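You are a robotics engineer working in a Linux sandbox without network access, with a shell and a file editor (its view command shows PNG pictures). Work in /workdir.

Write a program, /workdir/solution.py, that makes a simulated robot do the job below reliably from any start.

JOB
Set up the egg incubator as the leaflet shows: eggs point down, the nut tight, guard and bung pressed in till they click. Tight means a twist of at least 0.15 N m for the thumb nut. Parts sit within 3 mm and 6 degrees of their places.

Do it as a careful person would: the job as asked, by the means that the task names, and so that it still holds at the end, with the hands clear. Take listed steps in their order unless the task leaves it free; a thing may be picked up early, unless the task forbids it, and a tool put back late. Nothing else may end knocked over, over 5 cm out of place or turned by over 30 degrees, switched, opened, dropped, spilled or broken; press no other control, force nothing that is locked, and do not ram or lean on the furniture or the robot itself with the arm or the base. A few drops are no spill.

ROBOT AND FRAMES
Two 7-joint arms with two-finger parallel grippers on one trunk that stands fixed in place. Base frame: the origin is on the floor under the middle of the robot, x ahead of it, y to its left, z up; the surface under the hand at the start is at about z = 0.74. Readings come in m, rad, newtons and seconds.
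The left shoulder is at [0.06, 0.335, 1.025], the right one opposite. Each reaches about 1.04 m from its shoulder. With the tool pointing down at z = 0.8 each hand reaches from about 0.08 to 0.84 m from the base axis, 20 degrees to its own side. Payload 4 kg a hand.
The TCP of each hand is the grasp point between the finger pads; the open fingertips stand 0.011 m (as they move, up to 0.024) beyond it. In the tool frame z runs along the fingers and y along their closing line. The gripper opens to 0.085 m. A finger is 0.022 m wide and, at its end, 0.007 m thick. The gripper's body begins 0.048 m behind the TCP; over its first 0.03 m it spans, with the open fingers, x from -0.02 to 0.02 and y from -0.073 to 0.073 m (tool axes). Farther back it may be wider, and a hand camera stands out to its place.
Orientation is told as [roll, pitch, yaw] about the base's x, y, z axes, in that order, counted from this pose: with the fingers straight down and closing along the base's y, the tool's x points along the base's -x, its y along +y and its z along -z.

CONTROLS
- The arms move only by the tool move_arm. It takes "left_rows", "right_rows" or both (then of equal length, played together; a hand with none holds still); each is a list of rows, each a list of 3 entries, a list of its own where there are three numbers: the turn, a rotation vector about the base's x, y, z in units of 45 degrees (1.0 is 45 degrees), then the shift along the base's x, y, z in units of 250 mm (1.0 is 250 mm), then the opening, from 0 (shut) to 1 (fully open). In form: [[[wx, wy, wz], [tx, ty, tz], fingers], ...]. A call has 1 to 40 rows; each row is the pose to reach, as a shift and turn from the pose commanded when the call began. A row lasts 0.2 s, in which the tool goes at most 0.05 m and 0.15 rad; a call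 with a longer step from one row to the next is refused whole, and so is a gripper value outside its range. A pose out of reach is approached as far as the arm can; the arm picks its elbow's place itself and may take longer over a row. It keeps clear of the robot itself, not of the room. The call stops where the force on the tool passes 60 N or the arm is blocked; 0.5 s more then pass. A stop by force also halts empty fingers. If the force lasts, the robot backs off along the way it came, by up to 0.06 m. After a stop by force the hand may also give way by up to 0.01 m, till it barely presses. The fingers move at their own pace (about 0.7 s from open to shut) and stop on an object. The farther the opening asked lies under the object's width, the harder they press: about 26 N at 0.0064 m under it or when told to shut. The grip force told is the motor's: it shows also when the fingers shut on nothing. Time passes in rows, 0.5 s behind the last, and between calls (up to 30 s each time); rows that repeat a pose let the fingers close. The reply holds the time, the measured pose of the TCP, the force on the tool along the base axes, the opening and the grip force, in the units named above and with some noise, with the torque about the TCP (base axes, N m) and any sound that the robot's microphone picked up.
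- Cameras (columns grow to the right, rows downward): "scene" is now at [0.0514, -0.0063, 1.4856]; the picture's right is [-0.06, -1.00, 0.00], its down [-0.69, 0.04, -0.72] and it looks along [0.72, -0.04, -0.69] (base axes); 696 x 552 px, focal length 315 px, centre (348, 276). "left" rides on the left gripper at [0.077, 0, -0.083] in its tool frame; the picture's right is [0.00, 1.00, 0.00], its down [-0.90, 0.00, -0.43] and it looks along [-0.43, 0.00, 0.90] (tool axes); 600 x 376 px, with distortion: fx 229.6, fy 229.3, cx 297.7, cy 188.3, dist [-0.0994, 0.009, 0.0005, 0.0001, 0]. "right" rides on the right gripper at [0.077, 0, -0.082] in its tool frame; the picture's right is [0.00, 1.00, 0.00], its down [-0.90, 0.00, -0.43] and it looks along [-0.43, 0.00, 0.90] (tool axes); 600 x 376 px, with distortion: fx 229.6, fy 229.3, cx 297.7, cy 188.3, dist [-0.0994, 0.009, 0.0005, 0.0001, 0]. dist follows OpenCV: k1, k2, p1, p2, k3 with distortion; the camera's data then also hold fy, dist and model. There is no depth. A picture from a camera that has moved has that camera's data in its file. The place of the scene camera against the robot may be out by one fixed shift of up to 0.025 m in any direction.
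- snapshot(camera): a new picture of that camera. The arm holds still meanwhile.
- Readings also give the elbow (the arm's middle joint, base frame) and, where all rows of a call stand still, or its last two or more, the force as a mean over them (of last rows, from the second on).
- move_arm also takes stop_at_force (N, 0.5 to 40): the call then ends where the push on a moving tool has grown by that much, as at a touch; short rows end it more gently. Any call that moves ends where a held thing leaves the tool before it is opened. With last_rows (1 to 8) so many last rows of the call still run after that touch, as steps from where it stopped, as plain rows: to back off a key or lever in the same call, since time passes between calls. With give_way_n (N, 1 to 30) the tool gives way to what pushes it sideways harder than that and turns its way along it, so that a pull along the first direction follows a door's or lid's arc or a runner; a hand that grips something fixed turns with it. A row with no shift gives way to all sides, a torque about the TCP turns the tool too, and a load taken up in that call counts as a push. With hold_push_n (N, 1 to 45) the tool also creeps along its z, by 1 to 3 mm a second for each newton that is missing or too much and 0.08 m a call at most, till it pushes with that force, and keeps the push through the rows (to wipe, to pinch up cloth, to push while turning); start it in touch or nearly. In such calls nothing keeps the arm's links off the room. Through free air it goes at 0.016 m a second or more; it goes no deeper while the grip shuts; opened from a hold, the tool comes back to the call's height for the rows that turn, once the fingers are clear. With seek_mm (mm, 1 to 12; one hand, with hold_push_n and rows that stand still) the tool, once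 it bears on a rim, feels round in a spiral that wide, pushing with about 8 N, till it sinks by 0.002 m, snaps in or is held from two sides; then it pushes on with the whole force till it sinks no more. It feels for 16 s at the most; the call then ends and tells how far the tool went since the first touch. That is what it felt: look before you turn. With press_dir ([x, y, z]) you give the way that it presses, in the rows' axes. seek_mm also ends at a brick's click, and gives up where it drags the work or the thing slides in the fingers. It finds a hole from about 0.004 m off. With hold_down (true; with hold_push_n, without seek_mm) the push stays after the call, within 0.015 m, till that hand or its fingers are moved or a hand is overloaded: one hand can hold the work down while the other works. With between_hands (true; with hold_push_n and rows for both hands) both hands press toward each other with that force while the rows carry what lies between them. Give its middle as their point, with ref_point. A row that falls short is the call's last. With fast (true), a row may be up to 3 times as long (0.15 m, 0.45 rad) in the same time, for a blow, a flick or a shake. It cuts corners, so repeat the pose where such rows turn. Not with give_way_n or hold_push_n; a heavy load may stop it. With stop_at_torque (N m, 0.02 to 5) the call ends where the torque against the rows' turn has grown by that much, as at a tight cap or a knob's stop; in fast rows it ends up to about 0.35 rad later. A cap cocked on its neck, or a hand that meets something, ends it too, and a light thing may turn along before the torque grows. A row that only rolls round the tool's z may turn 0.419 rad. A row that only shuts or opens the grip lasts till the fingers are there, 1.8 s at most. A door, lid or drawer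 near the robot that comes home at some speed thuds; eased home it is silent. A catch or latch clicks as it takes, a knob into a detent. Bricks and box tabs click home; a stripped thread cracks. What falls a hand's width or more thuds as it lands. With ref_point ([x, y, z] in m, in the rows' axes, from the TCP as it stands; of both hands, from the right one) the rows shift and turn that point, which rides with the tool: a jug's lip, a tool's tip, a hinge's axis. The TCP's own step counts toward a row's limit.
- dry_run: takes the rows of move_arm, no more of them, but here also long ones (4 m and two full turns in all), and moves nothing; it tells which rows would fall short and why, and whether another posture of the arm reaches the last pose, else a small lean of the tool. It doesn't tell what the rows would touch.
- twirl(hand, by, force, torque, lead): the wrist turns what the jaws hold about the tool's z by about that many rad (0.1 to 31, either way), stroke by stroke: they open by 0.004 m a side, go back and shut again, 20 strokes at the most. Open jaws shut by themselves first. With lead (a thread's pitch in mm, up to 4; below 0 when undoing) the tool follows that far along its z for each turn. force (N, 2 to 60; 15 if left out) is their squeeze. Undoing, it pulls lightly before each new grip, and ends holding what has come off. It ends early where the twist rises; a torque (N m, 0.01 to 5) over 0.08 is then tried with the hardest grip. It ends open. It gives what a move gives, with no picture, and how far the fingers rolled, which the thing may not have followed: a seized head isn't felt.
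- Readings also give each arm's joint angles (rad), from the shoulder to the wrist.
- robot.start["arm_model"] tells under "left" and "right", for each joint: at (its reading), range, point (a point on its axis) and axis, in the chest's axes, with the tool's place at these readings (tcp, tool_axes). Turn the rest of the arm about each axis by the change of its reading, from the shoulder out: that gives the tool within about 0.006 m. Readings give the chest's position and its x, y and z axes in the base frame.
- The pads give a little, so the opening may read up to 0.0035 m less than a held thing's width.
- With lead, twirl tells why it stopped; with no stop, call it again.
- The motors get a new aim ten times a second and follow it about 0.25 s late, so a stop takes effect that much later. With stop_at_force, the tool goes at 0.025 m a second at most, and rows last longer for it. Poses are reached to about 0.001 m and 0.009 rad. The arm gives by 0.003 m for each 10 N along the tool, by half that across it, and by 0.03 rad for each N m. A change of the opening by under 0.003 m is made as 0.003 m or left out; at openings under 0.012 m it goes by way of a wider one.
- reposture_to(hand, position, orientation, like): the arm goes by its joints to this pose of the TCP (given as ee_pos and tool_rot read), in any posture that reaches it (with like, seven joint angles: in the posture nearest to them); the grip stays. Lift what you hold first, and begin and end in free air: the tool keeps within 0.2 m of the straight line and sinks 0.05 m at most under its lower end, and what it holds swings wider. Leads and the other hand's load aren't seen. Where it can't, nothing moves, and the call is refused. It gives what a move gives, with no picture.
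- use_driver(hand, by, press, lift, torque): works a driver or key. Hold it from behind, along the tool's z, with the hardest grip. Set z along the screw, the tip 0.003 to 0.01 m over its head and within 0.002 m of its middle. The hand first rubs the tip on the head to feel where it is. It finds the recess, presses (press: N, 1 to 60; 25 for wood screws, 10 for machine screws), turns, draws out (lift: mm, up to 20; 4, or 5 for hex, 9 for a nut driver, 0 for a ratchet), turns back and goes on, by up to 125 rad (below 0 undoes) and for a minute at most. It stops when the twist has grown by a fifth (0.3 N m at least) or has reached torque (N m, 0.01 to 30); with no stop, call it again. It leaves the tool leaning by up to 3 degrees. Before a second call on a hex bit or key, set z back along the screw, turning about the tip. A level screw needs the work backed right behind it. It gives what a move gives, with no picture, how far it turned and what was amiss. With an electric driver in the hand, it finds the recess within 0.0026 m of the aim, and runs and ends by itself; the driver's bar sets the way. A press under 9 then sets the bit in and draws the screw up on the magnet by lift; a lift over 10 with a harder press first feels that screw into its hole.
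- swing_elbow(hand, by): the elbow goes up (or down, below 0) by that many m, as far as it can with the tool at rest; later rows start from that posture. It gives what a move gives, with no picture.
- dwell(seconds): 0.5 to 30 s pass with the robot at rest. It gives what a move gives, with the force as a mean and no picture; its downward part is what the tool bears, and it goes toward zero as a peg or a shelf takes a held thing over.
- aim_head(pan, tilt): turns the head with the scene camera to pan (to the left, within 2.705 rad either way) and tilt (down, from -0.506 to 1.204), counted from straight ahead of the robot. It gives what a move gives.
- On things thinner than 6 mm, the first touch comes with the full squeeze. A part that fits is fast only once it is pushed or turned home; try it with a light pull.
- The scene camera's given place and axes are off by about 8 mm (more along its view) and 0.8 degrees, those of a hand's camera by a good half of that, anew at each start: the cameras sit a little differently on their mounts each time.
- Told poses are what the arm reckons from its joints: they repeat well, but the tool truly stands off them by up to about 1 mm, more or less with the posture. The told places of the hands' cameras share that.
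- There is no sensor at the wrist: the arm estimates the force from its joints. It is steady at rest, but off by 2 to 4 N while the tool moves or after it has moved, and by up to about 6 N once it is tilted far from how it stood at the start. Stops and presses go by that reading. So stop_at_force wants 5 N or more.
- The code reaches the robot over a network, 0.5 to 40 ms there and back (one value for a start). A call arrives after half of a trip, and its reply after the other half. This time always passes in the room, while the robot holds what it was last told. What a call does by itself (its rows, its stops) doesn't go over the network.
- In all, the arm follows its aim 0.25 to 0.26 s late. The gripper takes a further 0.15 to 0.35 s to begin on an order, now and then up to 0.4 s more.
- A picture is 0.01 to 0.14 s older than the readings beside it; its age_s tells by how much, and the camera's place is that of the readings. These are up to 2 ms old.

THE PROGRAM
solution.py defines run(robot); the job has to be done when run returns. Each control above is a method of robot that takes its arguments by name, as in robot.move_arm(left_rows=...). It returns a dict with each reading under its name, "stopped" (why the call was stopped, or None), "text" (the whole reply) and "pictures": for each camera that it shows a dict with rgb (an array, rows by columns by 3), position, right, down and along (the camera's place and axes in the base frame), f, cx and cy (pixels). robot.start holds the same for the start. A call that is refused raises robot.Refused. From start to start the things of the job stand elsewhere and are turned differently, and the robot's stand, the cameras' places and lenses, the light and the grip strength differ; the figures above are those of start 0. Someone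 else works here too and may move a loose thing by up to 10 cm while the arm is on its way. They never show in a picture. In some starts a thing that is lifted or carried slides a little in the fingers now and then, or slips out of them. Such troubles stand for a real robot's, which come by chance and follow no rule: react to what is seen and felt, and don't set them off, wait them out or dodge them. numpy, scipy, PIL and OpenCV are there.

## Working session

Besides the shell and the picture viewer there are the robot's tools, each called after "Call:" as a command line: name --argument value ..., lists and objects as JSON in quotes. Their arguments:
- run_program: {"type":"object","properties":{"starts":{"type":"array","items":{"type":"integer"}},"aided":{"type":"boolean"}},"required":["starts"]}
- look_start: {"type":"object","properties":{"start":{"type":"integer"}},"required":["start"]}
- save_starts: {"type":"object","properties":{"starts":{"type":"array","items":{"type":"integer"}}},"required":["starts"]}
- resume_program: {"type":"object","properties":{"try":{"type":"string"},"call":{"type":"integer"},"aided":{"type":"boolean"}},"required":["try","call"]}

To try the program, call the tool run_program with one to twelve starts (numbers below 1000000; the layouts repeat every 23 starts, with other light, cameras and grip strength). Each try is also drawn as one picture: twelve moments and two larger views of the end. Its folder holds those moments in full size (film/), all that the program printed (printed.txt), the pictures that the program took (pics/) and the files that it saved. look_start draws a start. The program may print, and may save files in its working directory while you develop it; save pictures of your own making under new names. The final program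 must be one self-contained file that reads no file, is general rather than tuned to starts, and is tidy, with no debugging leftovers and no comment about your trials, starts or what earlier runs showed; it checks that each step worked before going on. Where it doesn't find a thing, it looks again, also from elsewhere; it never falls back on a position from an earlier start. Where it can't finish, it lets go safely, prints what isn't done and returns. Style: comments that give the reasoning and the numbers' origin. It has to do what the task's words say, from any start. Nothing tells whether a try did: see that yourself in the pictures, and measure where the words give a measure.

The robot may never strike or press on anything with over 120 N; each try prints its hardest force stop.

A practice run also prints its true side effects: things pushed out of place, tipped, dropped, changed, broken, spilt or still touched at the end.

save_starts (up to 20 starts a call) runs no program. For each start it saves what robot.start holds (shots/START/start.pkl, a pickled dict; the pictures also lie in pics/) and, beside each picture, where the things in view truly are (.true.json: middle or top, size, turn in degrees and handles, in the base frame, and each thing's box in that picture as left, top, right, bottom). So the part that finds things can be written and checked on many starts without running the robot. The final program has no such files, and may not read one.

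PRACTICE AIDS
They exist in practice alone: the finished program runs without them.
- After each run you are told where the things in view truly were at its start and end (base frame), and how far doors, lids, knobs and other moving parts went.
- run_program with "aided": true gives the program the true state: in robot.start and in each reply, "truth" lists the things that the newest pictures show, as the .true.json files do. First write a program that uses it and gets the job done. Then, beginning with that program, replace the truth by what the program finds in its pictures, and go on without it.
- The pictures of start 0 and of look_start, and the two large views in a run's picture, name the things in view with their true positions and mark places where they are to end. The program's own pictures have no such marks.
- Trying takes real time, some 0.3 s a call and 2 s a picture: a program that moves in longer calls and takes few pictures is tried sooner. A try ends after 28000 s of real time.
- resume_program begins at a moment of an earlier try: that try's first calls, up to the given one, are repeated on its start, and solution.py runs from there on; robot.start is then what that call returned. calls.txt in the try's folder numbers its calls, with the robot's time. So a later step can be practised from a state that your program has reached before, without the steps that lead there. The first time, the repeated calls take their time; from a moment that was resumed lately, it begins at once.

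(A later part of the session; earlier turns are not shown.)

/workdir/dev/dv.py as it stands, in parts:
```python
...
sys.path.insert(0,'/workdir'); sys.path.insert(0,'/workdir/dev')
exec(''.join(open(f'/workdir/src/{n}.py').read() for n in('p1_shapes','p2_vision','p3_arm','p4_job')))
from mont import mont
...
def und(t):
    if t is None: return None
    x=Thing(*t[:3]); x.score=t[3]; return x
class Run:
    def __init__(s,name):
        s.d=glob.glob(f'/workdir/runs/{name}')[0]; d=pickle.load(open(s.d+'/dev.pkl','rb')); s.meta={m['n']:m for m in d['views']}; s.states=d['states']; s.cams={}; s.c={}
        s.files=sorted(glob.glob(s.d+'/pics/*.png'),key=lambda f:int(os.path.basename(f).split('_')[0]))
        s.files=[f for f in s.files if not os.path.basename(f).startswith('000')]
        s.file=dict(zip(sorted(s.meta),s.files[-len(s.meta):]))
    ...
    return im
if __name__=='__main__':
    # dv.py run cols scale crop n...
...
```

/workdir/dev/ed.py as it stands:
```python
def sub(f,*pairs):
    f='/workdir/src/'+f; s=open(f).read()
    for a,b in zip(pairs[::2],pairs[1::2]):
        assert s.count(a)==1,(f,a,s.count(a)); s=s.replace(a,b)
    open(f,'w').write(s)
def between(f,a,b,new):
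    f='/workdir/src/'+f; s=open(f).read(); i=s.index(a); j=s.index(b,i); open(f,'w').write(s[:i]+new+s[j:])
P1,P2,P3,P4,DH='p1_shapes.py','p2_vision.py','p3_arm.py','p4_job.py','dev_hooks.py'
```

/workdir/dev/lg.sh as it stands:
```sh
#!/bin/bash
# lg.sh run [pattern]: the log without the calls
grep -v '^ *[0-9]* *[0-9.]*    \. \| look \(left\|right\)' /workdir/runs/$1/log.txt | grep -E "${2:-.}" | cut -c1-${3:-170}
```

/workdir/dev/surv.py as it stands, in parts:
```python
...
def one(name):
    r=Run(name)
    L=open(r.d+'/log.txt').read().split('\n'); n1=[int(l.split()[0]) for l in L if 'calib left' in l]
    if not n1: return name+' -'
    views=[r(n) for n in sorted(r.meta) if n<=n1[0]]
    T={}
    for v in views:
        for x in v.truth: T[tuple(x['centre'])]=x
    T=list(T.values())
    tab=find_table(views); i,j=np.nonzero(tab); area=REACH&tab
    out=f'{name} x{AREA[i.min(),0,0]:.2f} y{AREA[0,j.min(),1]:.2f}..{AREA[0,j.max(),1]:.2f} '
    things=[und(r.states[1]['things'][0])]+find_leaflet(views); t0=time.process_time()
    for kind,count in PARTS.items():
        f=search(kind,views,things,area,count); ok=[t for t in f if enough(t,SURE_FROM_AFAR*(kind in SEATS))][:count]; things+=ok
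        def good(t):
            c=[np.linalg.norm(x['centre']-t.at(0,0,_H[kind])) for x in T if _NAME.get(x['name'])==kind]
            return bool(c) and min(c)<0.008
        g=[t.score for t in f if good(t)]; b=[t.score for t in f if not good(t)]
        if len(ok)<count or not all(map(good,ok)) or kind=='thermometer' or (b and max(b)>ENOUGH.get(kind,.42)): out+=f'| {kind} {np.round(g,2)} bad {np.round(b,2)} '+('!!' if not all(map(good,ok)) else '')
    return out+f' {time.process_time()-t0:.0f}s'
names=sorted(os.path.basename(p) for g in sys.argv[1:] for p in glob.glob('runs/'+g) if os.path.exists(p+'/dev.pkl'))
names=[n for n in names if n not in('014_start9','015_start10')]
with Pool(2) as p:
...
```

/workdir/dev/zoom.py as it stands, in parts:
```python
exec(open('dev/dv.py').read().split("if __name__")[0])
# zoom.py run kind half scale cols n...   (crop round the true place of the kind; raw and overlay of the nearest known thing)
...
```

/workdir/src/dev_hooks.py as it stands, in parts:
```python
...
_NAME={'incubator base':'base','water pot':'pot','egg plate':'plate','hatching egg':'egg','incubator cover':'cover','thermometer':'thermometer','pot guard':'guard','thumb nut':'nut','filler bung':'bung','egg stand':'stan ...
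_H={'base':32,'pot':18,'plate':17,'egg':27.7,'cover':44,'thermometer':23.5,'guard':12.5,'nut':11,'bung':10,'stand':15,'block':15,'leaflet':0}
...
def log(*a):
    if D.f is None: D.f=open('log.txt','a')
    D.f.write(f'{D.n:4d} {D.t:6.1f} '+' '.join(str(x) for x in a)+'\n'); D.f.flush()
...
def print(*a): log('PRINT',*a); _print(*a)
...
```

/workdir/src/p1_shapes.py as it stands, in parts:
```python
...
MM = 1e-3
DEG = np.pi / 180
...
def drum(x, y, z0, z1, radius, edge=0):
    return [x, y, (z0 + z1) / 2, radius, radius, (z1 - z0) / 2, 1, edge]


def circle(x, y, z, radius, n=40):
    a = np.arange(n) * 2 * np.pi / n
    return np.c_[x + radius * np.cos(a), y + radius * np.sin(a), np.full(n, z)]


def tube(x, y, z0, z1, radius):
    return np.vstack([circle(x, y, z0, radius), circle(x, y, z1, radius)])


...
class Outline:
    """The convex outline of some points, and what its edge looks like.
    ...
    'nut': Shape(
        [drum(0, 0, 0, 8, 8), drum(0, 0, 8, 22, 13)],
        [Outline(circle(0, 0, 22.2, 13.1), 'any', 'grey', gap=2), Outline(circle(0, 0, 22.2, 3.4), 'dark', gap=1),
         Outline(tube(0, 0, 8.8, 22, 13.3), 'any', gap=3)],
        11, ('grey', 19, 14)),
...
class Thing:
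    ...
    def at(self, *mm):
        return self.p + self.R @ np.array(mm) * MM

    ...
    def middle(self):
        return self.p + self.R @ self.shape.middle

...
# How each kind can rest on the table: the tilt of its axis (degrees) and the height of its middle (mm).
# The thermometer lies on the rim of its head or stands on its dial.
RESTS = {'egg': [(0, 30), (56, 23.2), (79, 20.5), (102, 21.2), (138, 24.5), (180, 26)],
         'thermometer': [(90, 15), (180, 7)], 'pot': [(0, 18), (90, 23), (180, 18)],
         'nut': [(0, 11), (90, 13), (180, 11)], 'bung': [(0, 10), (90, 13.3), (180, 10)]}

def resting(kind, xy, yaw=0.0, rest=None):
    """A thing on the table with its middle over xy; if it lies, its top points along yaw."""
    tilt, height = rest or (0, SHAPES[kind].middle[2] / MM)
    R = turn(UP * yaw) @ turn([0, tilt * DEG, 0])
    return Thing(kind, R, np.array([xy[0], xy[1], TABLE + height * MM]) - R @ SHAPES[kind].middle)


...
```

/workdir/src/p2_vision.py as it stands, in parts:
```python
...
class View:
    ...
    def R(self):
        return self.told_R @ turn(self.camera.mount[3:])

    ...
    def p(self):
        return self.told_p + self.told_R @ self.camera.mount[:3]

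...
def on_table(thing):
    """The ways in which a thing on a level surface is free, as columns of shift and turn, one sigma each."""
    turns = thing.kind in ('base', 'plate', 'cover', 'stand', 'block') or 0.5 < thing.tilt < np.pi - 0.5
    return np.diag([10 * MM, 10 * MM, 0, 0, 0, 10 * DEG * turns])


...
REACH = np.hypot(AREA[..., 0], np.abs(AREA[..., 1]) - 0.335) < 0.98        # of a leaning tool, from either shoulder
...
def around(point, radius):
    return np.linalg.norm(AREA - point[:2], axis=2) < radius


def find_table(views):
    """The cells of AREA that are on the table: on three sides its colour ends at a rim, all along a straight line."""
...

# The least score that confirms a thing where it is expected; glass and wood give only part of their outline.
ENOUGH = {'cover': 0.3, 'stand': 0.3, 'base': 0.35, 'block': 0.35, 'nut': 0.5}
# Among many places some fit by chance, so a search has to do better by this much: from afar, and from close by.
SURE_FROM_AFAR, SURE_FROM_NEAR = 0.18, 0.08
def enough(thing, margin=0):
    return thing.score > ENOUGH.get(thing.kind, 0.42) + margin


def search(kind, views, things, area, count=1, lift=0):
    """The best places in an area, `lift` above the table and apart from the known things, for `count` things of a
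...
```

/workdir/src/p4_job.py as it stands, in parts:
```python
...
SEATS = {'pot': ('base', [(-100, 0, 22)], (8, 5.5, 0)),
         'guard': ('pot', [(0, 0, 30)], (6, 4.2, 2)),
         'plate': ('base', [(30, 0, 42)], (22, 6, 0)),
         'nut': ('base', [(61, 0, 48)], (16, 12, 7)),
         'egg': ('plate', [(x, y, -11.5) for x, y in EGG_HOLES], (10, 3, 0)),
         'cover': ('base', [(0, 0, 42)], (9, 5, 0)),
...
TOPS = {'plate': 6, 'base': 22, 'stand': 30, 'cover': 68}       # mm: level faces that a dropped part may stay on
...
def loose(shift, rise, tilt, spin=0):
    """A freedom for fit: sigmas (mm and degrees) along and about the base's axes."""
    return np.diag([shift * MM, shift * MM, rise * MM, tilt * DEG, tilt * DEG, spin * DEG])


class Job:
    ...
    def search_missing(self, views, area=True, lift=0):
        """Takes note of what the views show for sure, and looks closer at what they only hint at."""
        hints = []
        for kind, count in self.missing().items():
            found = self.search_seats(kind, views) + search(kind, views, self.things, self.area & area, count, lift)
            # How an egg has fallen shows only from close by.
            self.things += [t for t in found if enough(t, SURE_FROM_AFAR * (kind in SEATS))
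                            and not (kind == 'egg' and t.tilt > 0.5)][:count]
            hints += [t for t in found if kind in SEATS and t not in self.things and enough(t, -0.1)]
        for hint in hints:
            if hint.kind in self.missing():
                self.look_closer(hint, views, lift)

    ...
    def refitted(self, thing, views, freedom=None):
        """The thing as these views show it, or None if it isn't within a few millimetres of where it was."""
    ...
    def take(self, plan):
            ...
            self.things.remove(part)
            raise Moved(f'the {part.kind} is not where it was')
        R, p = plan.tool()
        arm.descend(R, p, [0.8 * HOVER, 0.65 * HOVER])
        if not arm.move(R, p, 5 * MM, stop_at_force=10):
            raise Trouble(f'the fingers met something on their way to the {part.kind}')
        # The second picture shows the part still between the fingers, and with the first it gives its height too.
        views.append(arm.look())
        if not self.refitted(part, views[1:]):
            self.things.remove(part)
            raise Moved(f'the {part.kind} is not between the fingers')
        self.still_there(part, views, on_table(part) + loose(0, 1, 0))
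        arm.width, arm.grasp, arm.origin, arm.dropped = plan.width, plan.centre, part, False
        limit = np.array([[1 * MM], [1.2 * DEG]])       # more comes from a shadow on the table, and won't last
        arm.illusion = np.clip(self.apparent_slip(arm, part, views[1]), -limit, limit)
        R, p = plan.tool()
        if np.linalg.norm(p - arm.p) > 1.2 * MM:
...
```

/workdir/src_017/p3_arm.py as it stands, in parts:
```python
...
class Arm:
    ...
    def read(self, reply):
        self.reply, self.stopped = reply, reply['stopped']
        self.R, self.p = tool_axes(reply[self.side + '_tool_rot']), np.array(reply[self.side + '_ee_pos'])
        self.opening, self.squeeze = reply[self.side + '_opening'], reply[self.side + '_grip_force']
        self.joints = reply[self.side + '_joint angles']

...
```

View /workdir/pics/m1.png

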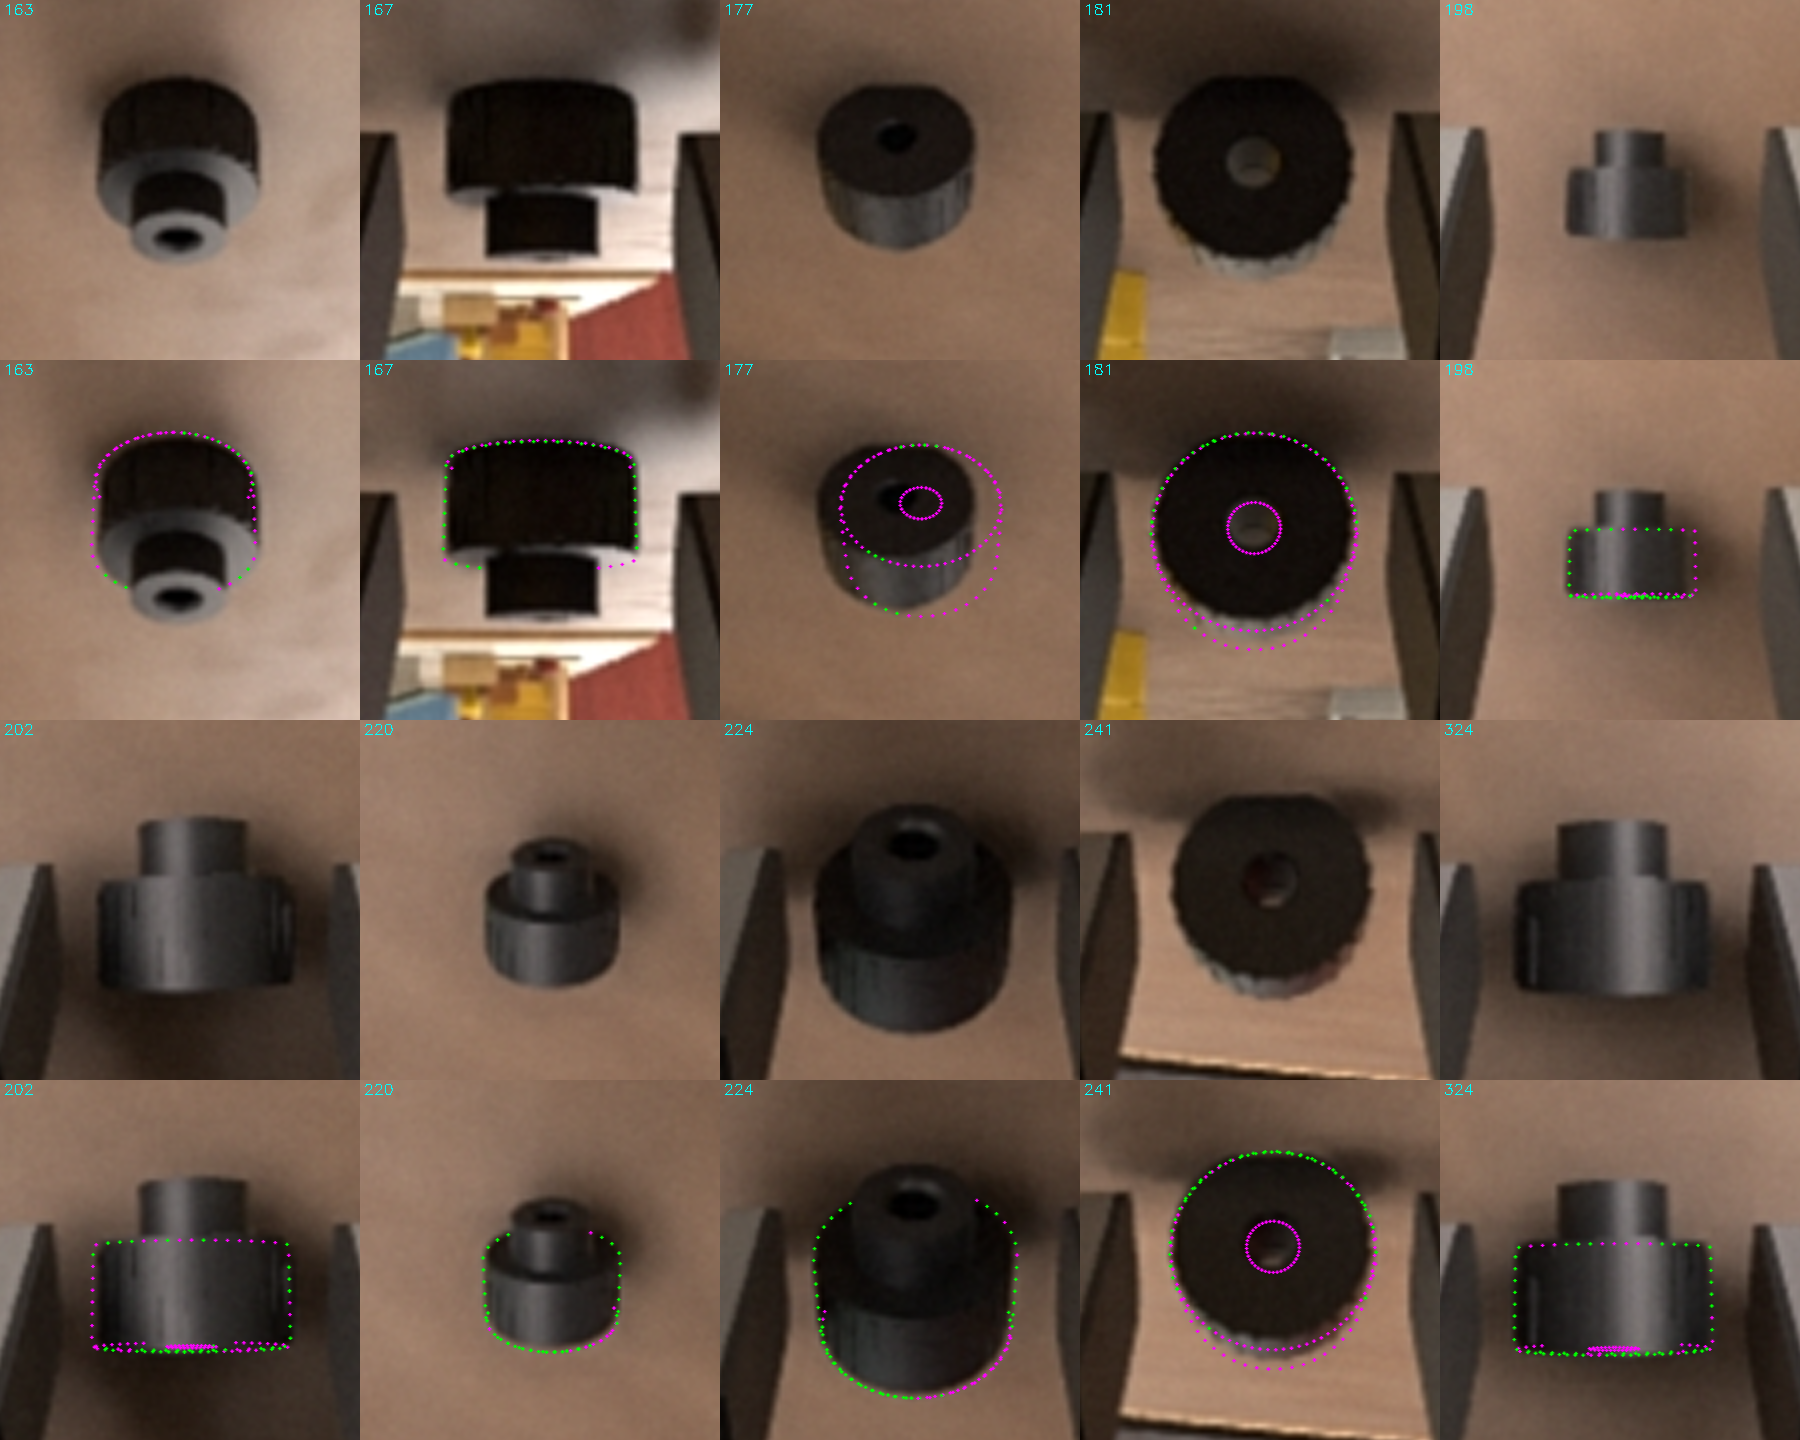

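```bash
cd /workdir && cat > dev/refits.py <<'E'
# refits.py srcdir kind globs: replay the logged single/multi view refits of a kind
import sys,re
SRC=sys.argv[1]
exec(open('dev/dv.py').read().split("if __name__")[0].replace("/workdir/src/{n}","/workdir/"+SRC+"/{n}"))
kind=sys.argv[2]
from multiprocessing import Pool
cv2.setNumThreads(1)
def one(name):
    r=Run(name); out=[]
    for l in open(r.d+'/log.txt'):
        m=re.search(r'refit \[(\d+)\] (LOST )?'+kind,l)
        if not m: continue
        v=r(int(m.group(1))); ts=[t for t in v.things if t.kind==kind]
        T=[x for x in v.truth if _NAME.get(x['name'])==kind]
        if not ts or not T: continue
        t=min(ts,key=lambda t:np.linalg.norm(t.middle-v.tp)); x=min(T,key=lambda x:np.linalg.norm(x['centre']-t.middle))
        if np.linalg.norm(x['centre']-t.at(0,0,_H[kind]))>0.007: continue
        if t.p[2]<0.77 and 1<t.tilt<2 and kind!='egg':
            rest=min(RESTS[kind],key=lambda a:abs(a[0]-x['tilt'])); t2=resting(kind,t.middle[:2],np.arctan2(t.R[1,2],t.R[0,2]),rest); t.R,t.p=t2.R,t2.p
        j=Job.__new__(Job); j.things=v.things
        ENOUGH[kind]=0
        q=j.refitted(t,[v])
        if q is None: out.append((name,v.n,x['tilt'],0,9,9,9)); continue
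        out.append((name,v.n,x['tilt'],q.score,*((q.at(0,0,_H[kind])-x['centre'])*1e3)))
    return out
names=sorted(os.path.basename(p) for g in sys.argv[3:] for p in glob.glob('runs/'+g) if os.path.exists(p+'/dev.pkl'))
names=[n for n in names if n not in('014_start9','015_start10')]
with Pool(2) as p: R=sum(p.map(one,names),[])
for lo,hi in ((0,20),(20,160),(160,181)):
    a=np.array([x[3:] for x in R if lo<=x[2]<hi])
    if len(a): print(SRC,kind,lo,len(a),'score pct',np.percentile(a[:,0],[0,5,25,50]).round(2),'rms',np.sqrt((a[:,1:]**2).mean(0)).round(2),'max',np.abs(a[:,1:]).max(0).round(1),[(x[0],x[1],round(x[3],2)) for x in R if lo<=x[2]<hi and x[3]<0.55][:12])
E
python3 - <<'E'
exec(open('dev/ed.py').read())
sub(P1,"""        [Outline(circle(0, 0, 22.2, 13.1), 'any', 'grey', gap=2), Outline(circle(0, 0, 22.2, 3.4), 'dark', gap=1),
         Outline(tube(0, 0, 8.8, 22, 13.3), 'any', gap=3)],""",
"""        [Outline(circle(0, 0, 22.2, 13.1), 'any', 'grey', gap=2), Outline(circle(0, 0, 22.2, 3.4), 'any', gap=2),
         Outline(tube(0, 0, 8.8, 22, 13.3), 'any', gap=3), Outline(tube(0, 0, 0.2, 8, 7.4), 'any', 'grey', gap=3)],""",
"[drum(0, 0, 0, 8, 8), drum(0, 0, 8, 22, 13)]","[drum(0, 0, 0, 8, 7.4), drum(0, 0, 8, 22, 13)]",
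"'thermometer': [(90, 15), (180, 7)]","'thermometer': [(68, 16), (90, 14.5), (180, 7)]",
"'nut': [(0, 11), (90, 13), (180, 11)]","'nut': [(0, 11), (90, 12), (180, 11)]",
"# The thermometer lies on the rim of its head or stands on its dial.","# The thermometer lies on the rim of its head, with or without the tip of its stem, or stands on its dial.")
E
for s in src_017 src; do for k in nut thermometer; do python3 dev/refits.py $s $k '01[3-7]_*'; done; done;  python3 dev/refits.py src bung '01[3-7]_*'; python3 dev/refits.py src pot '01[3-7]_*'; python3 dev/refits.py src guard '01[3-7]_*'; python3 dev/refits.py src egg '01[6-7]_*'
```

```text
src_017 nut 0 99 score pct [0.   0.71 0.85 0.87] rms [0.49 0.56 0.28] max [1.2 1.3 1.6] [('013_start1', 94, np.float64(0.46)), ('013_start1', 124, np.float64(0.0))]
src_017 nut 20 10 score pct [0.22 0.27 0.48 0.53] rms [1.38 1.27 1.  ] max [2.5 2.9 1. ] [('017_start38', 181, np.float64(0.22)), ('017_start38', 198, np.float64(0.51)), ('017_start38', 202, np.float64(0.48)), ('017_start38', 241, np.float64(0.32)), ('017_start38', 324, np.float64(0.5))]
src_017 nut 160 2 score pct [0.56 0.56 0.56 0.57] rms [0.6  0.68 0.  ] max [0.7 1.  0. ] []
src_017 thermometer 0 2 score pct [0.6  0.61 0.63 0.66] rms [0.37 0.41 1.5 ] max [0.4 0.5 1.5] []
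src_017 thermometer 20 73 score pct [0.   0.56 0.67 0.74] rms [1.5  1.47 1.58] max [9. 9. 9.] [('014_start11', 304, np.float64(0.54)), ('017_start30', 521, 0), ('017_start30', 558, np.float64(0.49))]
src_017 thermometer 160 4 score pct [0.57 0.57 0.6  0.69] rms [0.47 0.43 0.2 ] max [0.8 0.8 0.2] []
src nut 0 99 score pct [0.   0.68 0.83 0.86] rms [0.49 0.57 0.28] max [1.2 1.4 1.6] [('013_start1', 94, np.float64(0.46)), ('013_start1', 124, np.float64(0.0))]
src nut 20 10 score pct [0.49 0.5  0.6  0.61] rms [1.08 1.02 0.  ] max [1.5 1.4 0. ] [('017_start38', 181, np.float64(0.49)), ('017_start38', 241, np.float64(0.51))]
src nut 160 2 score pct [0.52 0.52 0.53 0.55] rms [0.6  0.75 0.  ] max [0.7 1.  0. ] [('017_start38', 167, np.float64(0.52))]
src thermometer 0 2 score pct [0.6  0.61 0.63 0.66] rms [0.37 0.41 1.5 ] max [0.4 0.5 1.5] []
src thermometer 20 73 score pct [0.54 0.59 0.68 0.75] rms [1.25 0.98 0.49] max [4.3 2.1 0.5] [('014_start11', 304, np.float64(0.54))]
src thermometer 160 4 score pct [0.57 0.57 0.6  0.69] rms [0.47 0.43 0.2 ] max [0.8 0.8 0.2] []
src bung 0 95 score pct [0.64 0.71 0.75 0.79] rms [0.56 0.62 0.62] max [1.6 1.5 3.3] []
src bung 20 22 score pct [0.   0.   0.   0.52] rms [2.67 1.6  2.87] max [3.9 3.3 3. ] [('013_start9', 311, np.float64(0.51)), ('013_start9', 315, np.float64(0.0)), ('013_start9', 327, np.float64(0.0)), ('013_start9', 335, np.float64(0.54)), ('013_start9', 339, np.float64(0.0)), ('013_start9', 347, np.float64(0.54)), ('013_start9', 351, np.float64(0.0)), ('013_start9', 359, np.float64(0.54)), ('013_start9', 363, np.float64(0.0)), ('013_start9', 371, np.float64(0.53)), ('013_start9', 375, np.float64(0.0)), ('013_start9', 387, np.float64(0.0))]
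src bung 160 2 score pct [0.66 0.67 0.69 0.73] rms [2.58 1.15 0.  ] max [3.4 1.6 0. ] []
src pot 0 101 score pct [0.58 0.72 0.8  0.84] rms [0.51 0.56 0.26] max [1.2 1.4 1.5] []
src pot 20 2 score pct [0.44 0.46 0.54 0.64] rms [2.19 0.57 0.  ] max [2.9 0.8 0. ] [('017_start24', 52, np.float64(0.44))]
src guard 0 100 score pct [0.59 0.73 0.84 0.88] rms [0.47 0.54 0.57] max [1.1 1.6 1.2] []
src egg 0 198 score pct [0.   0.75 0.84 0.89] rms [0.81 0.86 0.73] max [9. 9. 9.] [('016_start14', 175, np.float64(0.51)), ('017_start24', 123, 0)]
src egg 20 42 score pct [0.37 0.49 0.63 0.81] rms [0.8  1.03 0.76] max [1.8 2.4 1.7] [('016_start14', 148, np.float64(0.51)), ('016_start22', 202, np.float64(0.52)), ('016_start22', 206, np.float64(0.45)), ('016_start22', 223, np.float64(0.37)), ('016_start22', 251, np.float64(0.52)), ('017_start12', 202, np.float64(0.49)), ('017_start22', 461, np.float64(0.5)), ('017_start27', 250, np.float64(0.5))]
src egg 160 2 score pct [0.75 0.76 0.79 0.83] rms [1.36 1.66 0.3 ] max [1.4 1.7 0.3] []
```

```bash
cd /workdir && python3 - <<'E'
exec(open('dev/ed.py').read())
sub(P4,"        if not self.refitted(part, views[1:]):","        if not self.refitted(part, views[1:], on_table(part) + loose(0, 1.5, 2)):")
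E
cat > dev/falsep.py <<'E'
exec(open('dev/dv.py').read().split("if __name__")[0])
from multiprocessing import Pool
cv2.setNumThreads(1)
kinds=sys.argv[1].split(',')
def one(name):
    r=Run(name)
    L=open(r.d+'/log.txt').read().split('\n'); n1=[int(l.split()[0]) for l in L if 'calib left' in l]
    views=[r(n) for n in sorted(r.meta) if n<=n1[0]]
    area=REACH&find_table(views); things=[und(t) for t in r.states[1]['things']]; out=name
    for kind in kinds:
        out+=f' | {kind}'
        for top in [None]+[t for t in things if t.kind in TOPS]:
            f=search(kind,views,things,area&around(top.middle,top.shape.radius) if top else area,1,TOPS[top.kind]*MM if top else 0)
            out+=f' {top.kind[0] if top else "T"}'+(f'{f[0].score:.2f}/{f[0].tilt/DEG:.0f}' if f else '-')
    return out
names=sorted(os.path.basename(p) for g in sys.argv[2:] for p in glob.glob('runs/'+g) if os.path.exists(p+'/dev.pkl'))
with Pool(2) as p:
    for o in p.imap(one,names): print(o,flush=True)
E
time python3 dev/falsep.py nut,thermometer,bung,guard '01[67]_*'
```

```text
016_start12 | nut T0.49/90 b0.49/90 p0.32/180 c0.59/90 s0.39/90 | thermometer T0.33/68 b0.37/68 p0.30/90 c0.50/68 s0.39/180 | bung T- b0.13/0 p- c- s- | guard T- b0.24/0 p0.15/0 c0.14/0 s0.16/0
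016_start14 | nut T0.00/90 b0.39/180 p0.34/180 c0.36/90 s- | thermometer T0.44/68 b0.27/68 p0.27/68 c0.61/90 s0.37/68 | bung T0.12/90 b- p- c0.15/180 s- | guard T0.02/0 b- p0.14/0 c0.28/0 s-
016_start16 | nut T0.00/90 b0.35/90 p0.41/90 c0.41/90 s- | thermometer T0.39/90 b0.32/90 p0.36/90 c0.35/90 s0.39/180 | bung T- b- p- c- s- | guard T0.00/0 b0.14/0 p0.17/0 c0.21/0 s-
016_start19 | nut T0.68/90 b0.25/90 c0.47/90 s- p0.30/180 | thermometer T0.57/90 b0.32/68 c0.52/90 s0.38/68 p0.23/68 | bung T0.13/0 b- c- s- p- | guard T0.54/0 b0.14/0 c0.16/0 s- p0.19/0
016_start20 | nut T0.21/90 b- p0.32/90 c0.40/90 s- | thermometer T0.37/68 b0.23/90 p0.28/90 c0.52/68 s0.45/90 | bung T- b0.21/90 p- c- s- | guard T0.19/0 b- p0.17/0 c0.14/0 s-
016_start21 | nut T0.00/90 b- p0.50/90 c0.34/90 s- | thermometer T0.36/68 b0.31/68 p0.39/90 c0.41/90 s0.40/180 | bung T- b0.29/0 p- c- s- | guard T0.00/0 b- p0.19/0 c0.11/0 s-
016_start22 | nut T0.21/90 b0.48/180 p0.39/90 c0.39/90 s0.36/90 | thermometer T0.30/68 b0.28/68 p0.34/90 c0.54/90 s0.43/180 | bung T- b0.28/0 p- c- s- | guard T0.07/0 b- p0.14/0 c0.16/0 s-
016_start3 | nut T0.54/90 b0.35/0 p0.35/90 c0.47/180 s- | thermometer T0.29/90 b0.31/90 p0.33/90 c0.45/68 s0.46/90 | bung T0.07/90 b0.35/0 p- c0.58/90 s- | guard T- b- p0.16/0 c0.12/0 s-
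017_start12 | nut T0.00/90 b0.46/90 p0.31/180 c0.48/90 s0.30/90 | thermometer T0.34/68 b0.35/68 p0.34/90 c0.49/68 s0.39/180 | bung T- b0.13/0 p- c- s- | guard T0.00/0 b0.24/0 p0.15/0 c0.13/0 s0.16/0
017_start22 | nut T0.10/90 b0.49/180 p0.41/90 c0.36/90 s0.36/90 | thermometer T0.36/90 b0.30/68 p0.33/90 c0.58/90 s0.47/180 | bung T- b0.27/0 p- c- s- | guard T0.07/0 b- p0.15/0 c0.16/0 s-
017_start24 | nut T0.00/90 b0.39/180 p0.35/180 c0.34/90 s0.31/90 | thermometer T0.40/68 b0.38/180 p0.41/90 c0.34/90 s0.40/68 | bung T- b0.35/0 p- c- s- | guard T0.12/0 b0.28/0 p0.18/0 c0.21/0 s0.13/0
017_start27 | nut T0.27/90 b0.57/180 p0.33/90 c0.33/90 s0.27/90 | thermometer T0.41/68 b0.36/90 p0.46/90 c0.36/68 s0.39/90 | bung T- b0.32/90 p- c- s- | guard T0.08/0 b- p0.18/0 c0.16/0 s0.15/0
017_start30 | nut T0.00/90 b0.41/90 p0.30/90 c0.47/90 s- | thermometer T0.31/90 b0.34/68 p0.35/68 c0.32/68 s0.39/180 | bung T- b0.22/0 p- c- s- | guard T0.10/0 b0.15/0 p0.15/0 c0.15/0 s-
017_start38 | nut T0.36/0 b0.34/90 p0.38/180 c0.50/90 s- | thermometer T0.64/90 b0.34/68 p0.37/90 c0.44/90 s0.33/180 | bung T- b0.19/0 p- c- s- | guard T0.07/0 b0.16/0 p0.19/0 c0.14/0 s-
real	4m17.796s
user	8m20.707s
sys	0m4.311s
```

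```bash
cd /workdir && python3 - <<'E'
exec(open('dev/ed.py').read())
sub(P2,"""# The least score that confirms a thing where it is expected; glass and wood give only part of their outline.
ENOUGH = {'cover': 0.3, 'stand': 0.3, 'base': 0.35, 'block': 0.35, 'nut': 0.5}""",
"""# The least score that confirms a thing where it is expected. Glass and wood give only part of their outline;
# nut and thermometer have no colour of their own, so shadows fit them more easily.
ENOUGH = {'cover': 0.3, 'stand': 0.3, 'base': 0.35, 'block': 0.35, 'nut': 0.45, 'thermometer': 0.46}""")
sub(P4,"""            # How an egg has fallen shows only from close by.
            self.things += [t for t in found if enough(t, SURE_FROM_AFAR * (kind in SEATS))
                            and not (kind == 'egg' and t.tilt > 0.5)][:count]
            hints += [t for t in found if kind in SEATS and t not in self.things and enough(t, -0.1)]""",
"""            # How a thing lies, if it doesn't stand upright, shows only from close by.
            self.things += [t for t in found if enough(t, SURE_FROM_AFAR * (kind in SEATS)) and t.tilt < 0.5][:count]
            hints += [t for t in found if kind in SEATS and t not in self.things and enough(t, -0.12)]""")
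E
grep -h "PRINT Setback" runs/01[0-6]_*/log.txt | sed 's/.*Setback: //' | sort | uniq -c | sort -rn; grep -B4 "slipped out" runs/01[0-6]_*/log.txt | grep "left the tool" | cut -c1-150
```

```text
     12 neither hand can take the thermometer where it is.
     12 neither hand can take the egg where it is.
     10 the thermometer is not where it was.
     10 the bung is not between the fingers.
     10 the base is not where it was.
      9 the egg slipped out of the fingers.
      3 the pot slipped out of the fingers.
      3 the egg is not between the fingers.
      3 the cover is not where it was.
      2 the cover slipped out of the fingers.
      2 the cover does not go in.
      1 the pot is not where it was.
      1 the nut slipped out of the fingers.
      1 the guard slipped out of the fingers.
      1 the guard is not between the fingers.
      1 the egg is not where it was.
runs/010_start2/log.txt-  92  137.7    . move_ r 8  (540.8,-302.5,870.4) (0.0,0.1,-135.3) F (0.2,-0.3,0.0) op 2.7 0.1 q (-0.1,0.6,-0.2,1.6,0.2,0.9,0.6
runs/013_start9/log.txt- 282  595.4    . move_ l 15  (659.5,131.2,976.9) (0.0,22.5,179.5) F (0.9,-1.3,0.1) op 6.5 0.1 q (0.3,0.6,-0.2,1.4,0.4,0.9,-0.6
runs/014_start1/log.txt- 263  630.1    . move_ l 16  (582.8,323.0,976.3) (-0.4,0.0,158.0) F (2.5,1.4,0.9) op 5.2 0.0 q (0.0,0.6,0.0,1.3,-0.0,1.3,0.4) 
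runs/014_start10/log.txt-  40   59.2    . move_ l 6  (474.9,65.8,850.2) (0.1,7.9,60.0) F (0.1,0.5,-0.8) op 40.0 0.0 q   stopped in row 6 (left hand): 
runs/014_start10/log.txt- 124  204.1    . move_ r 6  (699.4,16.1,843.0) (0.0,15.1,-149.8) F (-0.7,0.1,-0.8) op 19.2 0.1 q   stopped in row 6 (right ha
runs/014_start10/log.txt- 235  595.4    . move_ r 14  (411.3,-224.8,884.5) (0.1,0.3,106.3) F (0.4,-1.0,0.8) op 38.7 0.0 q (0.6,0.4,0.5,2.0,-0.2,0.8,-1
runs/014_start10/log.txt- 330  772.3    . move_ r 6  (771.3,-333.0,861.3) (0.1,-14.9,74.7) F (-1.3,0.3,-0.8) op 38.7 0.0 q   stopped in row 6 (right h
runs/014_start5/log.txt-  61  111.6    . move_ l 6  (399.0,226.2,849.7) (0.3,-7.5,164.6) F (-0.1,1.0,-0.5) op 39.4 0.1 q   stopped in row 6 (left hand
runs/014_start5/log.txt- 179  500.9    . move_ r 6  (436.6,-107.6,860.4) (-0.1,0.2,-150.0) F (0.2,2.4,-0.8) op 38.6 0.1 q   stopped in row 6 (right ha
runs/014_start5/log.txt- 294  716.4    . move_ r 9  (566.6,-80.7,889.2) (0.7,0.0,-142.9) F (-0.2,1.2,-0.2) op 38.6 0.1 q (0.9,0.8,0.8,1.3,-0.6,1.2,0.6
runs/014_start5/log.txt- 308  742.8    . move_ r 6  (588.9,-122.7,844.6) (0.2,3.6,-89.0) F (0.7,0.7,-0.1) op 38.6 0.0 q   stopped in row 6 (right hand
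runs/014_start9/log.txt-  48   89.5    . move_ r 18  (485.8,-1.8,871.5) (-0.4,14.9,-69.6) F (0.3,0.1,0.5) op 39.6 0.0 q (-0.1,1.1,-1.3,1.5,0.8,1.1,0.7
runs/015_start10/log.txt- 235  593.0    . move_ r 24  (419.6,-357.5,899.8) (0.1,0.0,89.4) F (0.2,0.0,0.3) op 38.7 0.0 q (0.4,0.3,0.6,2.0,-0.3,0.8,-1.2
runs/016_start14/log.txt- 178  462.3    . move_ l 6  (607.2,-44.1,889.6) (-4.5,-5.1,71.2) F (0.4,-0.6,-1.1) op 39.3 0.0 q   stopped in row 6 (left han
runs/016_start16/log.txt-  61   96.4    . move_ l 22  (520.6,4.2,889.6) (0.1,7.3,78.6) F (1.3,-0.9,-0.7) op 8.7 0.1 q (0.5,0.7,-0.1,1.4,-0.1,1.0,1.3) 
runs/016_start22/log.txt- 160  427.1    . move_ r 6  (706.1,-579.6,856.7) (0.1,7.6,179.5) F (0.0,-0.3,0.1) op 38.8 0.0 q   stopped in row 6 (right han
runs/016_start22/log.txt- 194  477.7    . move_ r 6  (770.4,-216.3,859.2) (-0.2,7.5,-165.0) F (0.8,-0.6,0.1) op 38.8 0.0 q   stopped in row 6 (right h
```

```bash
cd /workdir && for r in runs/017_*; do echo $r; dev/lg.sh $(basename $r) 'FAULT tilt|inspect egg' 150; done
```

```text
runs/017_start12
 217  528.3 inspect egg:0.95(616.3,-175.0,770.4) t1.9 err(-0.4,-0.2,0.1) T1 off seat (0.0,0.1,-0.4) dyaw -0.0
 261  607.9 inspect egg:0.82(616.8,-236.2,769.9) t0.7 err(-0.5,-0.1,-0.4) T0 off seat (0.1,0.4,-0.8) dyaw 0.1
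 284  651.0 FAULT tilt (5.7,-5.9,0.0)
 301  680.2 inspect egg:0.94(555.6,-109.6,770.6) t8.7 err(-0.5,-0.4,-0.0) T9 off seat (-0.2,-1.3,-0.6) dyaw 0.4
 323  716.5 inspect egg:0.81(617.1,-112.8,770.0) t1.7 err(-0.3,-0.0,-0.3) T0 off seat (-0.3,1.0,-1.4) dyaw 0.1
 343  746.2 inspect egg:0.95(553.0,-111.8,770.6) t0.9 err(-0.3,-1.0,0.3) T0 off seat (0.5,-0.4,-0.2) dyaw -0.0
 351  758.0 FAULT tilt (-5.9,5.9,0.0)
 367  783.2 inspect egg:0.90(550.1,-238.1,770.2) t7.8 err(-0.0,-0.7,-0.4) T9 off seat (0.6,1.1,-0.7) dyaw 0.3
 387  807.6 inspect egg:0.91(552.4,-236.2,770.6) t0.5 err(-0.4,0.1,0.3) T0 off seat (-0.1,0.8,0.2) dyaw -0.1
runs/017_start22
 203  512.2 FAULT tilt (-4.1,6.2,0.0)
 247  603.0 inspect egg:0.74(548.3,-157.7,770.0) t2.7 err(-0.0,0.4,-0.3) T2 off seat (-0.1,0.4,-0.5) dyaw -0.2
 255  615.3 FAULT tilt (-4.7,5.4,0.0)
 271  637.8 inspect egg:0.91(609.4,-160.8,770.7) t7.5 err(0.6,0.0,0.2) T8 off seat (0.5,0.5,-0.2) dyaw 0.2
 291  665.6 inspect egg:0.91(611.4,-158.0,770.4) t1.0 err(0.0,0.7,0.1) T1 off seat (-0.4,-0.1,-0.3) dyaw -0.0
 325  715.6 inspect egg:0.93(547.2,-96.0,771.4) t1.6 err(-0.4,0.8,1.1) T1 off seat (0.5,-0.4,0.2) dyaw 0.1
 368  793.3 inspect egg:0.75(611.2,-220.9,770.2) t2.2 err(0.3,0.8,-0.1) T1 off seat (0.1,0.5,-0.7) dyaw 0.0
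 407  859.3 inspect egg:0.90(546.3,-220.2,771.0) t1.4 err(0.3,0.5,0.7) T1 off seat (0.5,0.6,-0.1) dyaw 0.0
 475  987.1 inspect egg:0.94(612.9,-96.8,770.4) t2.4 err(-0.2,0.5,0.1) T3 off seat (-0.5,-0.4,-0.7) dyaw 0.0
runs/017_start24
runs/017_start27
 210  517.5 inspect egg:0.80(553.4,-83.1,770.1) t1.9 err(-0.3,0.5,-0.2) T1 off seat (-0.3,0.1,-0.8) dyaw 0.0
 269  623.5 inspect egg:0.90(618.7,-144.3,770.8) t5.1 err(0.4,-0.2,0.4) T4 off seat (-0.3,-0.0,-0.1) dyaw 0.1
 289  652.2 inspect egg:0.84(617.3,-83.6,770.8) t0.7 err(0.2,-0.3,0.5) T1 off seat (-0.2,-0.0,0.1) dyaw -0.1
 297  665.1 FAULT tilt (2.4,2.0,0.0)
 313  692.2 inspect egg:0.90(552.0,-19.3,770.7) t4.8 err(-0.1,0.4,0.3) T4 off seat (0.5,-0.7,-0.2) dyaw 0.1
 333  717.7 inspect egg:0.91(618.4,-21.2,771.0) t1.0 err(-0.1,-0.0,0.7) T1 off seat (-0.1,-0.7,-0.2) dyaw -0.1
 370  775.7 inspect egg:0.79(552.4,-144.9,770.7) t0.9 err(0.7,0.4,0.4) T0 off seat (0.0,0.4,-0.1) dyaw 0.0
 378  788.1 FAULT tilt (7.8,4.9,0.0)
 394  813.9 inspect egg:0.92(614.3,-141.4,771.1) t10.0 err(-0.1,0.5,0.4) T9 off seat (0.5,-0.4,-0.2) dyaw -0.4
 414  838.7 inspect egg:0.91(617.4,-145.8,770.9) t2.1 err(0.6,-0.2,0.6) T1 off seat (-0.1,0.1,0.0) dyaw -0.0
 423  850.5 FAULT tilt (-3.9,6.6,0.0)
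 439  876.6 inspect egg:0.88(552.2,-21.9,770.3) t5.7 err(0.3,-0.1,-0.1) T8 off seat (0.9,0.2,-0.8) dyaw 0.1
 460  907.8 inspect egg:0.90(554.4,-20.5,771.0) t1.7 err(-0.4,0.7,0.6) T3 off seat (-0.1,-0.8,0.1) dyaw 0.1
runs/017_start30
 201  504.6 inspect egg:0.90(553.7,-130.2,769.9) t1.6 err(-0.0,0.7,-0.4) T1 off seat (-0.3,0.2,-0.8) dyaw 0.0
 209  517.4 FAULT tilt (-1.4,3.8,0.0)
 225  544.9 inspect egg:0.93(616.0,-132.3,770.4) t4.1 err(-0.6,0.1,0.1) T5 off seat (0.4,0.1,-0.1) dyaw 0.1
 245  570.8 inspect egg:0.93(617.1,-130.9,770.3) t0.3 err(0.0,0.2,-0.0) T1 off seat (-0.4,-0.2,-0.4) dyaw -0.0
 290  653.3 inspect egg:0.72(617.3,-193.2,770.2) t1.1 err(-0.0,0.2,-0.1) T1 off seat (-0.1,0.4,-0.7) dyaw -0.1
 310  684.4 inspect egg:0.94(553.6,-69.2,770.9) t1.2 err(-0.5,-0.6,0.6) T0 off seat (0.4,-0.7,-0.4) dyaw 0.1
 344  736.6 inspect egg:0.87(552.4,-193.1,771.6) t1.4 err(0.1,0.1,1.3) T3 off seat (0.4,0.4,0.7) dyaw -0.0
 379  786.7 inspect egg:0.94(617.5,-68.8,770.2) t0.6 err(-0.6,-0.0,-0.1) T1 off seat (-0.6,-0.7,-0.5) dyaw 0.1
runs/017_start38
 385  909.7 inspect egg:0.85(700.5,-28.3,770.1) t1.3 err(0.1,-0.9,-0.3) T0 off seat (-0.4,-0.0,-0.9) dyaw 0.1
 424  972.5 inspect egg:0.76(637.2,-37.7,770.3) t1.0 err(-0.2,-1.5,0.0) T0 off seat (0.0,0.0,-0.5) dyaw -0.0
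 433  989.9 FAULT tilt (-5.9,7.7,0.0)
 450 1017.6 inspect egg:0.85(643.1,-101.0,770.5) t8.7 err(-0.5,-1.5,-0.1) T9 off seat (1.0,0.5,-0.7) dyaw 0.4
 471 1051.8 inspect egg:0.83(645.8,-98.9,770.9) t0.4 err(-0.4,-0.9,0.6) T1 off seat (0.4,0.6,-0.4) dyaw -0.0
 479 1065.0 FAULT tilt (4.7,-5.8,0.0)
 495 1090.5 inspect egg:0.78(630.6,25.3,770.5) t8.7 err(-0.0,-1.8,-0.1) T8 off seat (-0.5,-1.1,-0.4) dyaw 0.3
 535 1164.1 inspect egg:0.90(628.9,23.9,770.8) t0.9 err(1.5,-1.2,0.5) T1 off seat (0.4,-0.7,-0.3) dyaw -0.1
 556 1198.1 inspect egg:0.86(690.8,33.5,770.7) t0.6 err(-0.0,-1.7,0.4) T2 off seat (-0.4,-0.8,-0.4) dyaw -0.0
 612 1298.8 inspect egg:0.95(708.4,-88.3,770.4) t1.7 err(0.0,-0.9,0.1) T0 off seat (-0.2,0.3,-0.7) dyaw -0.1
```

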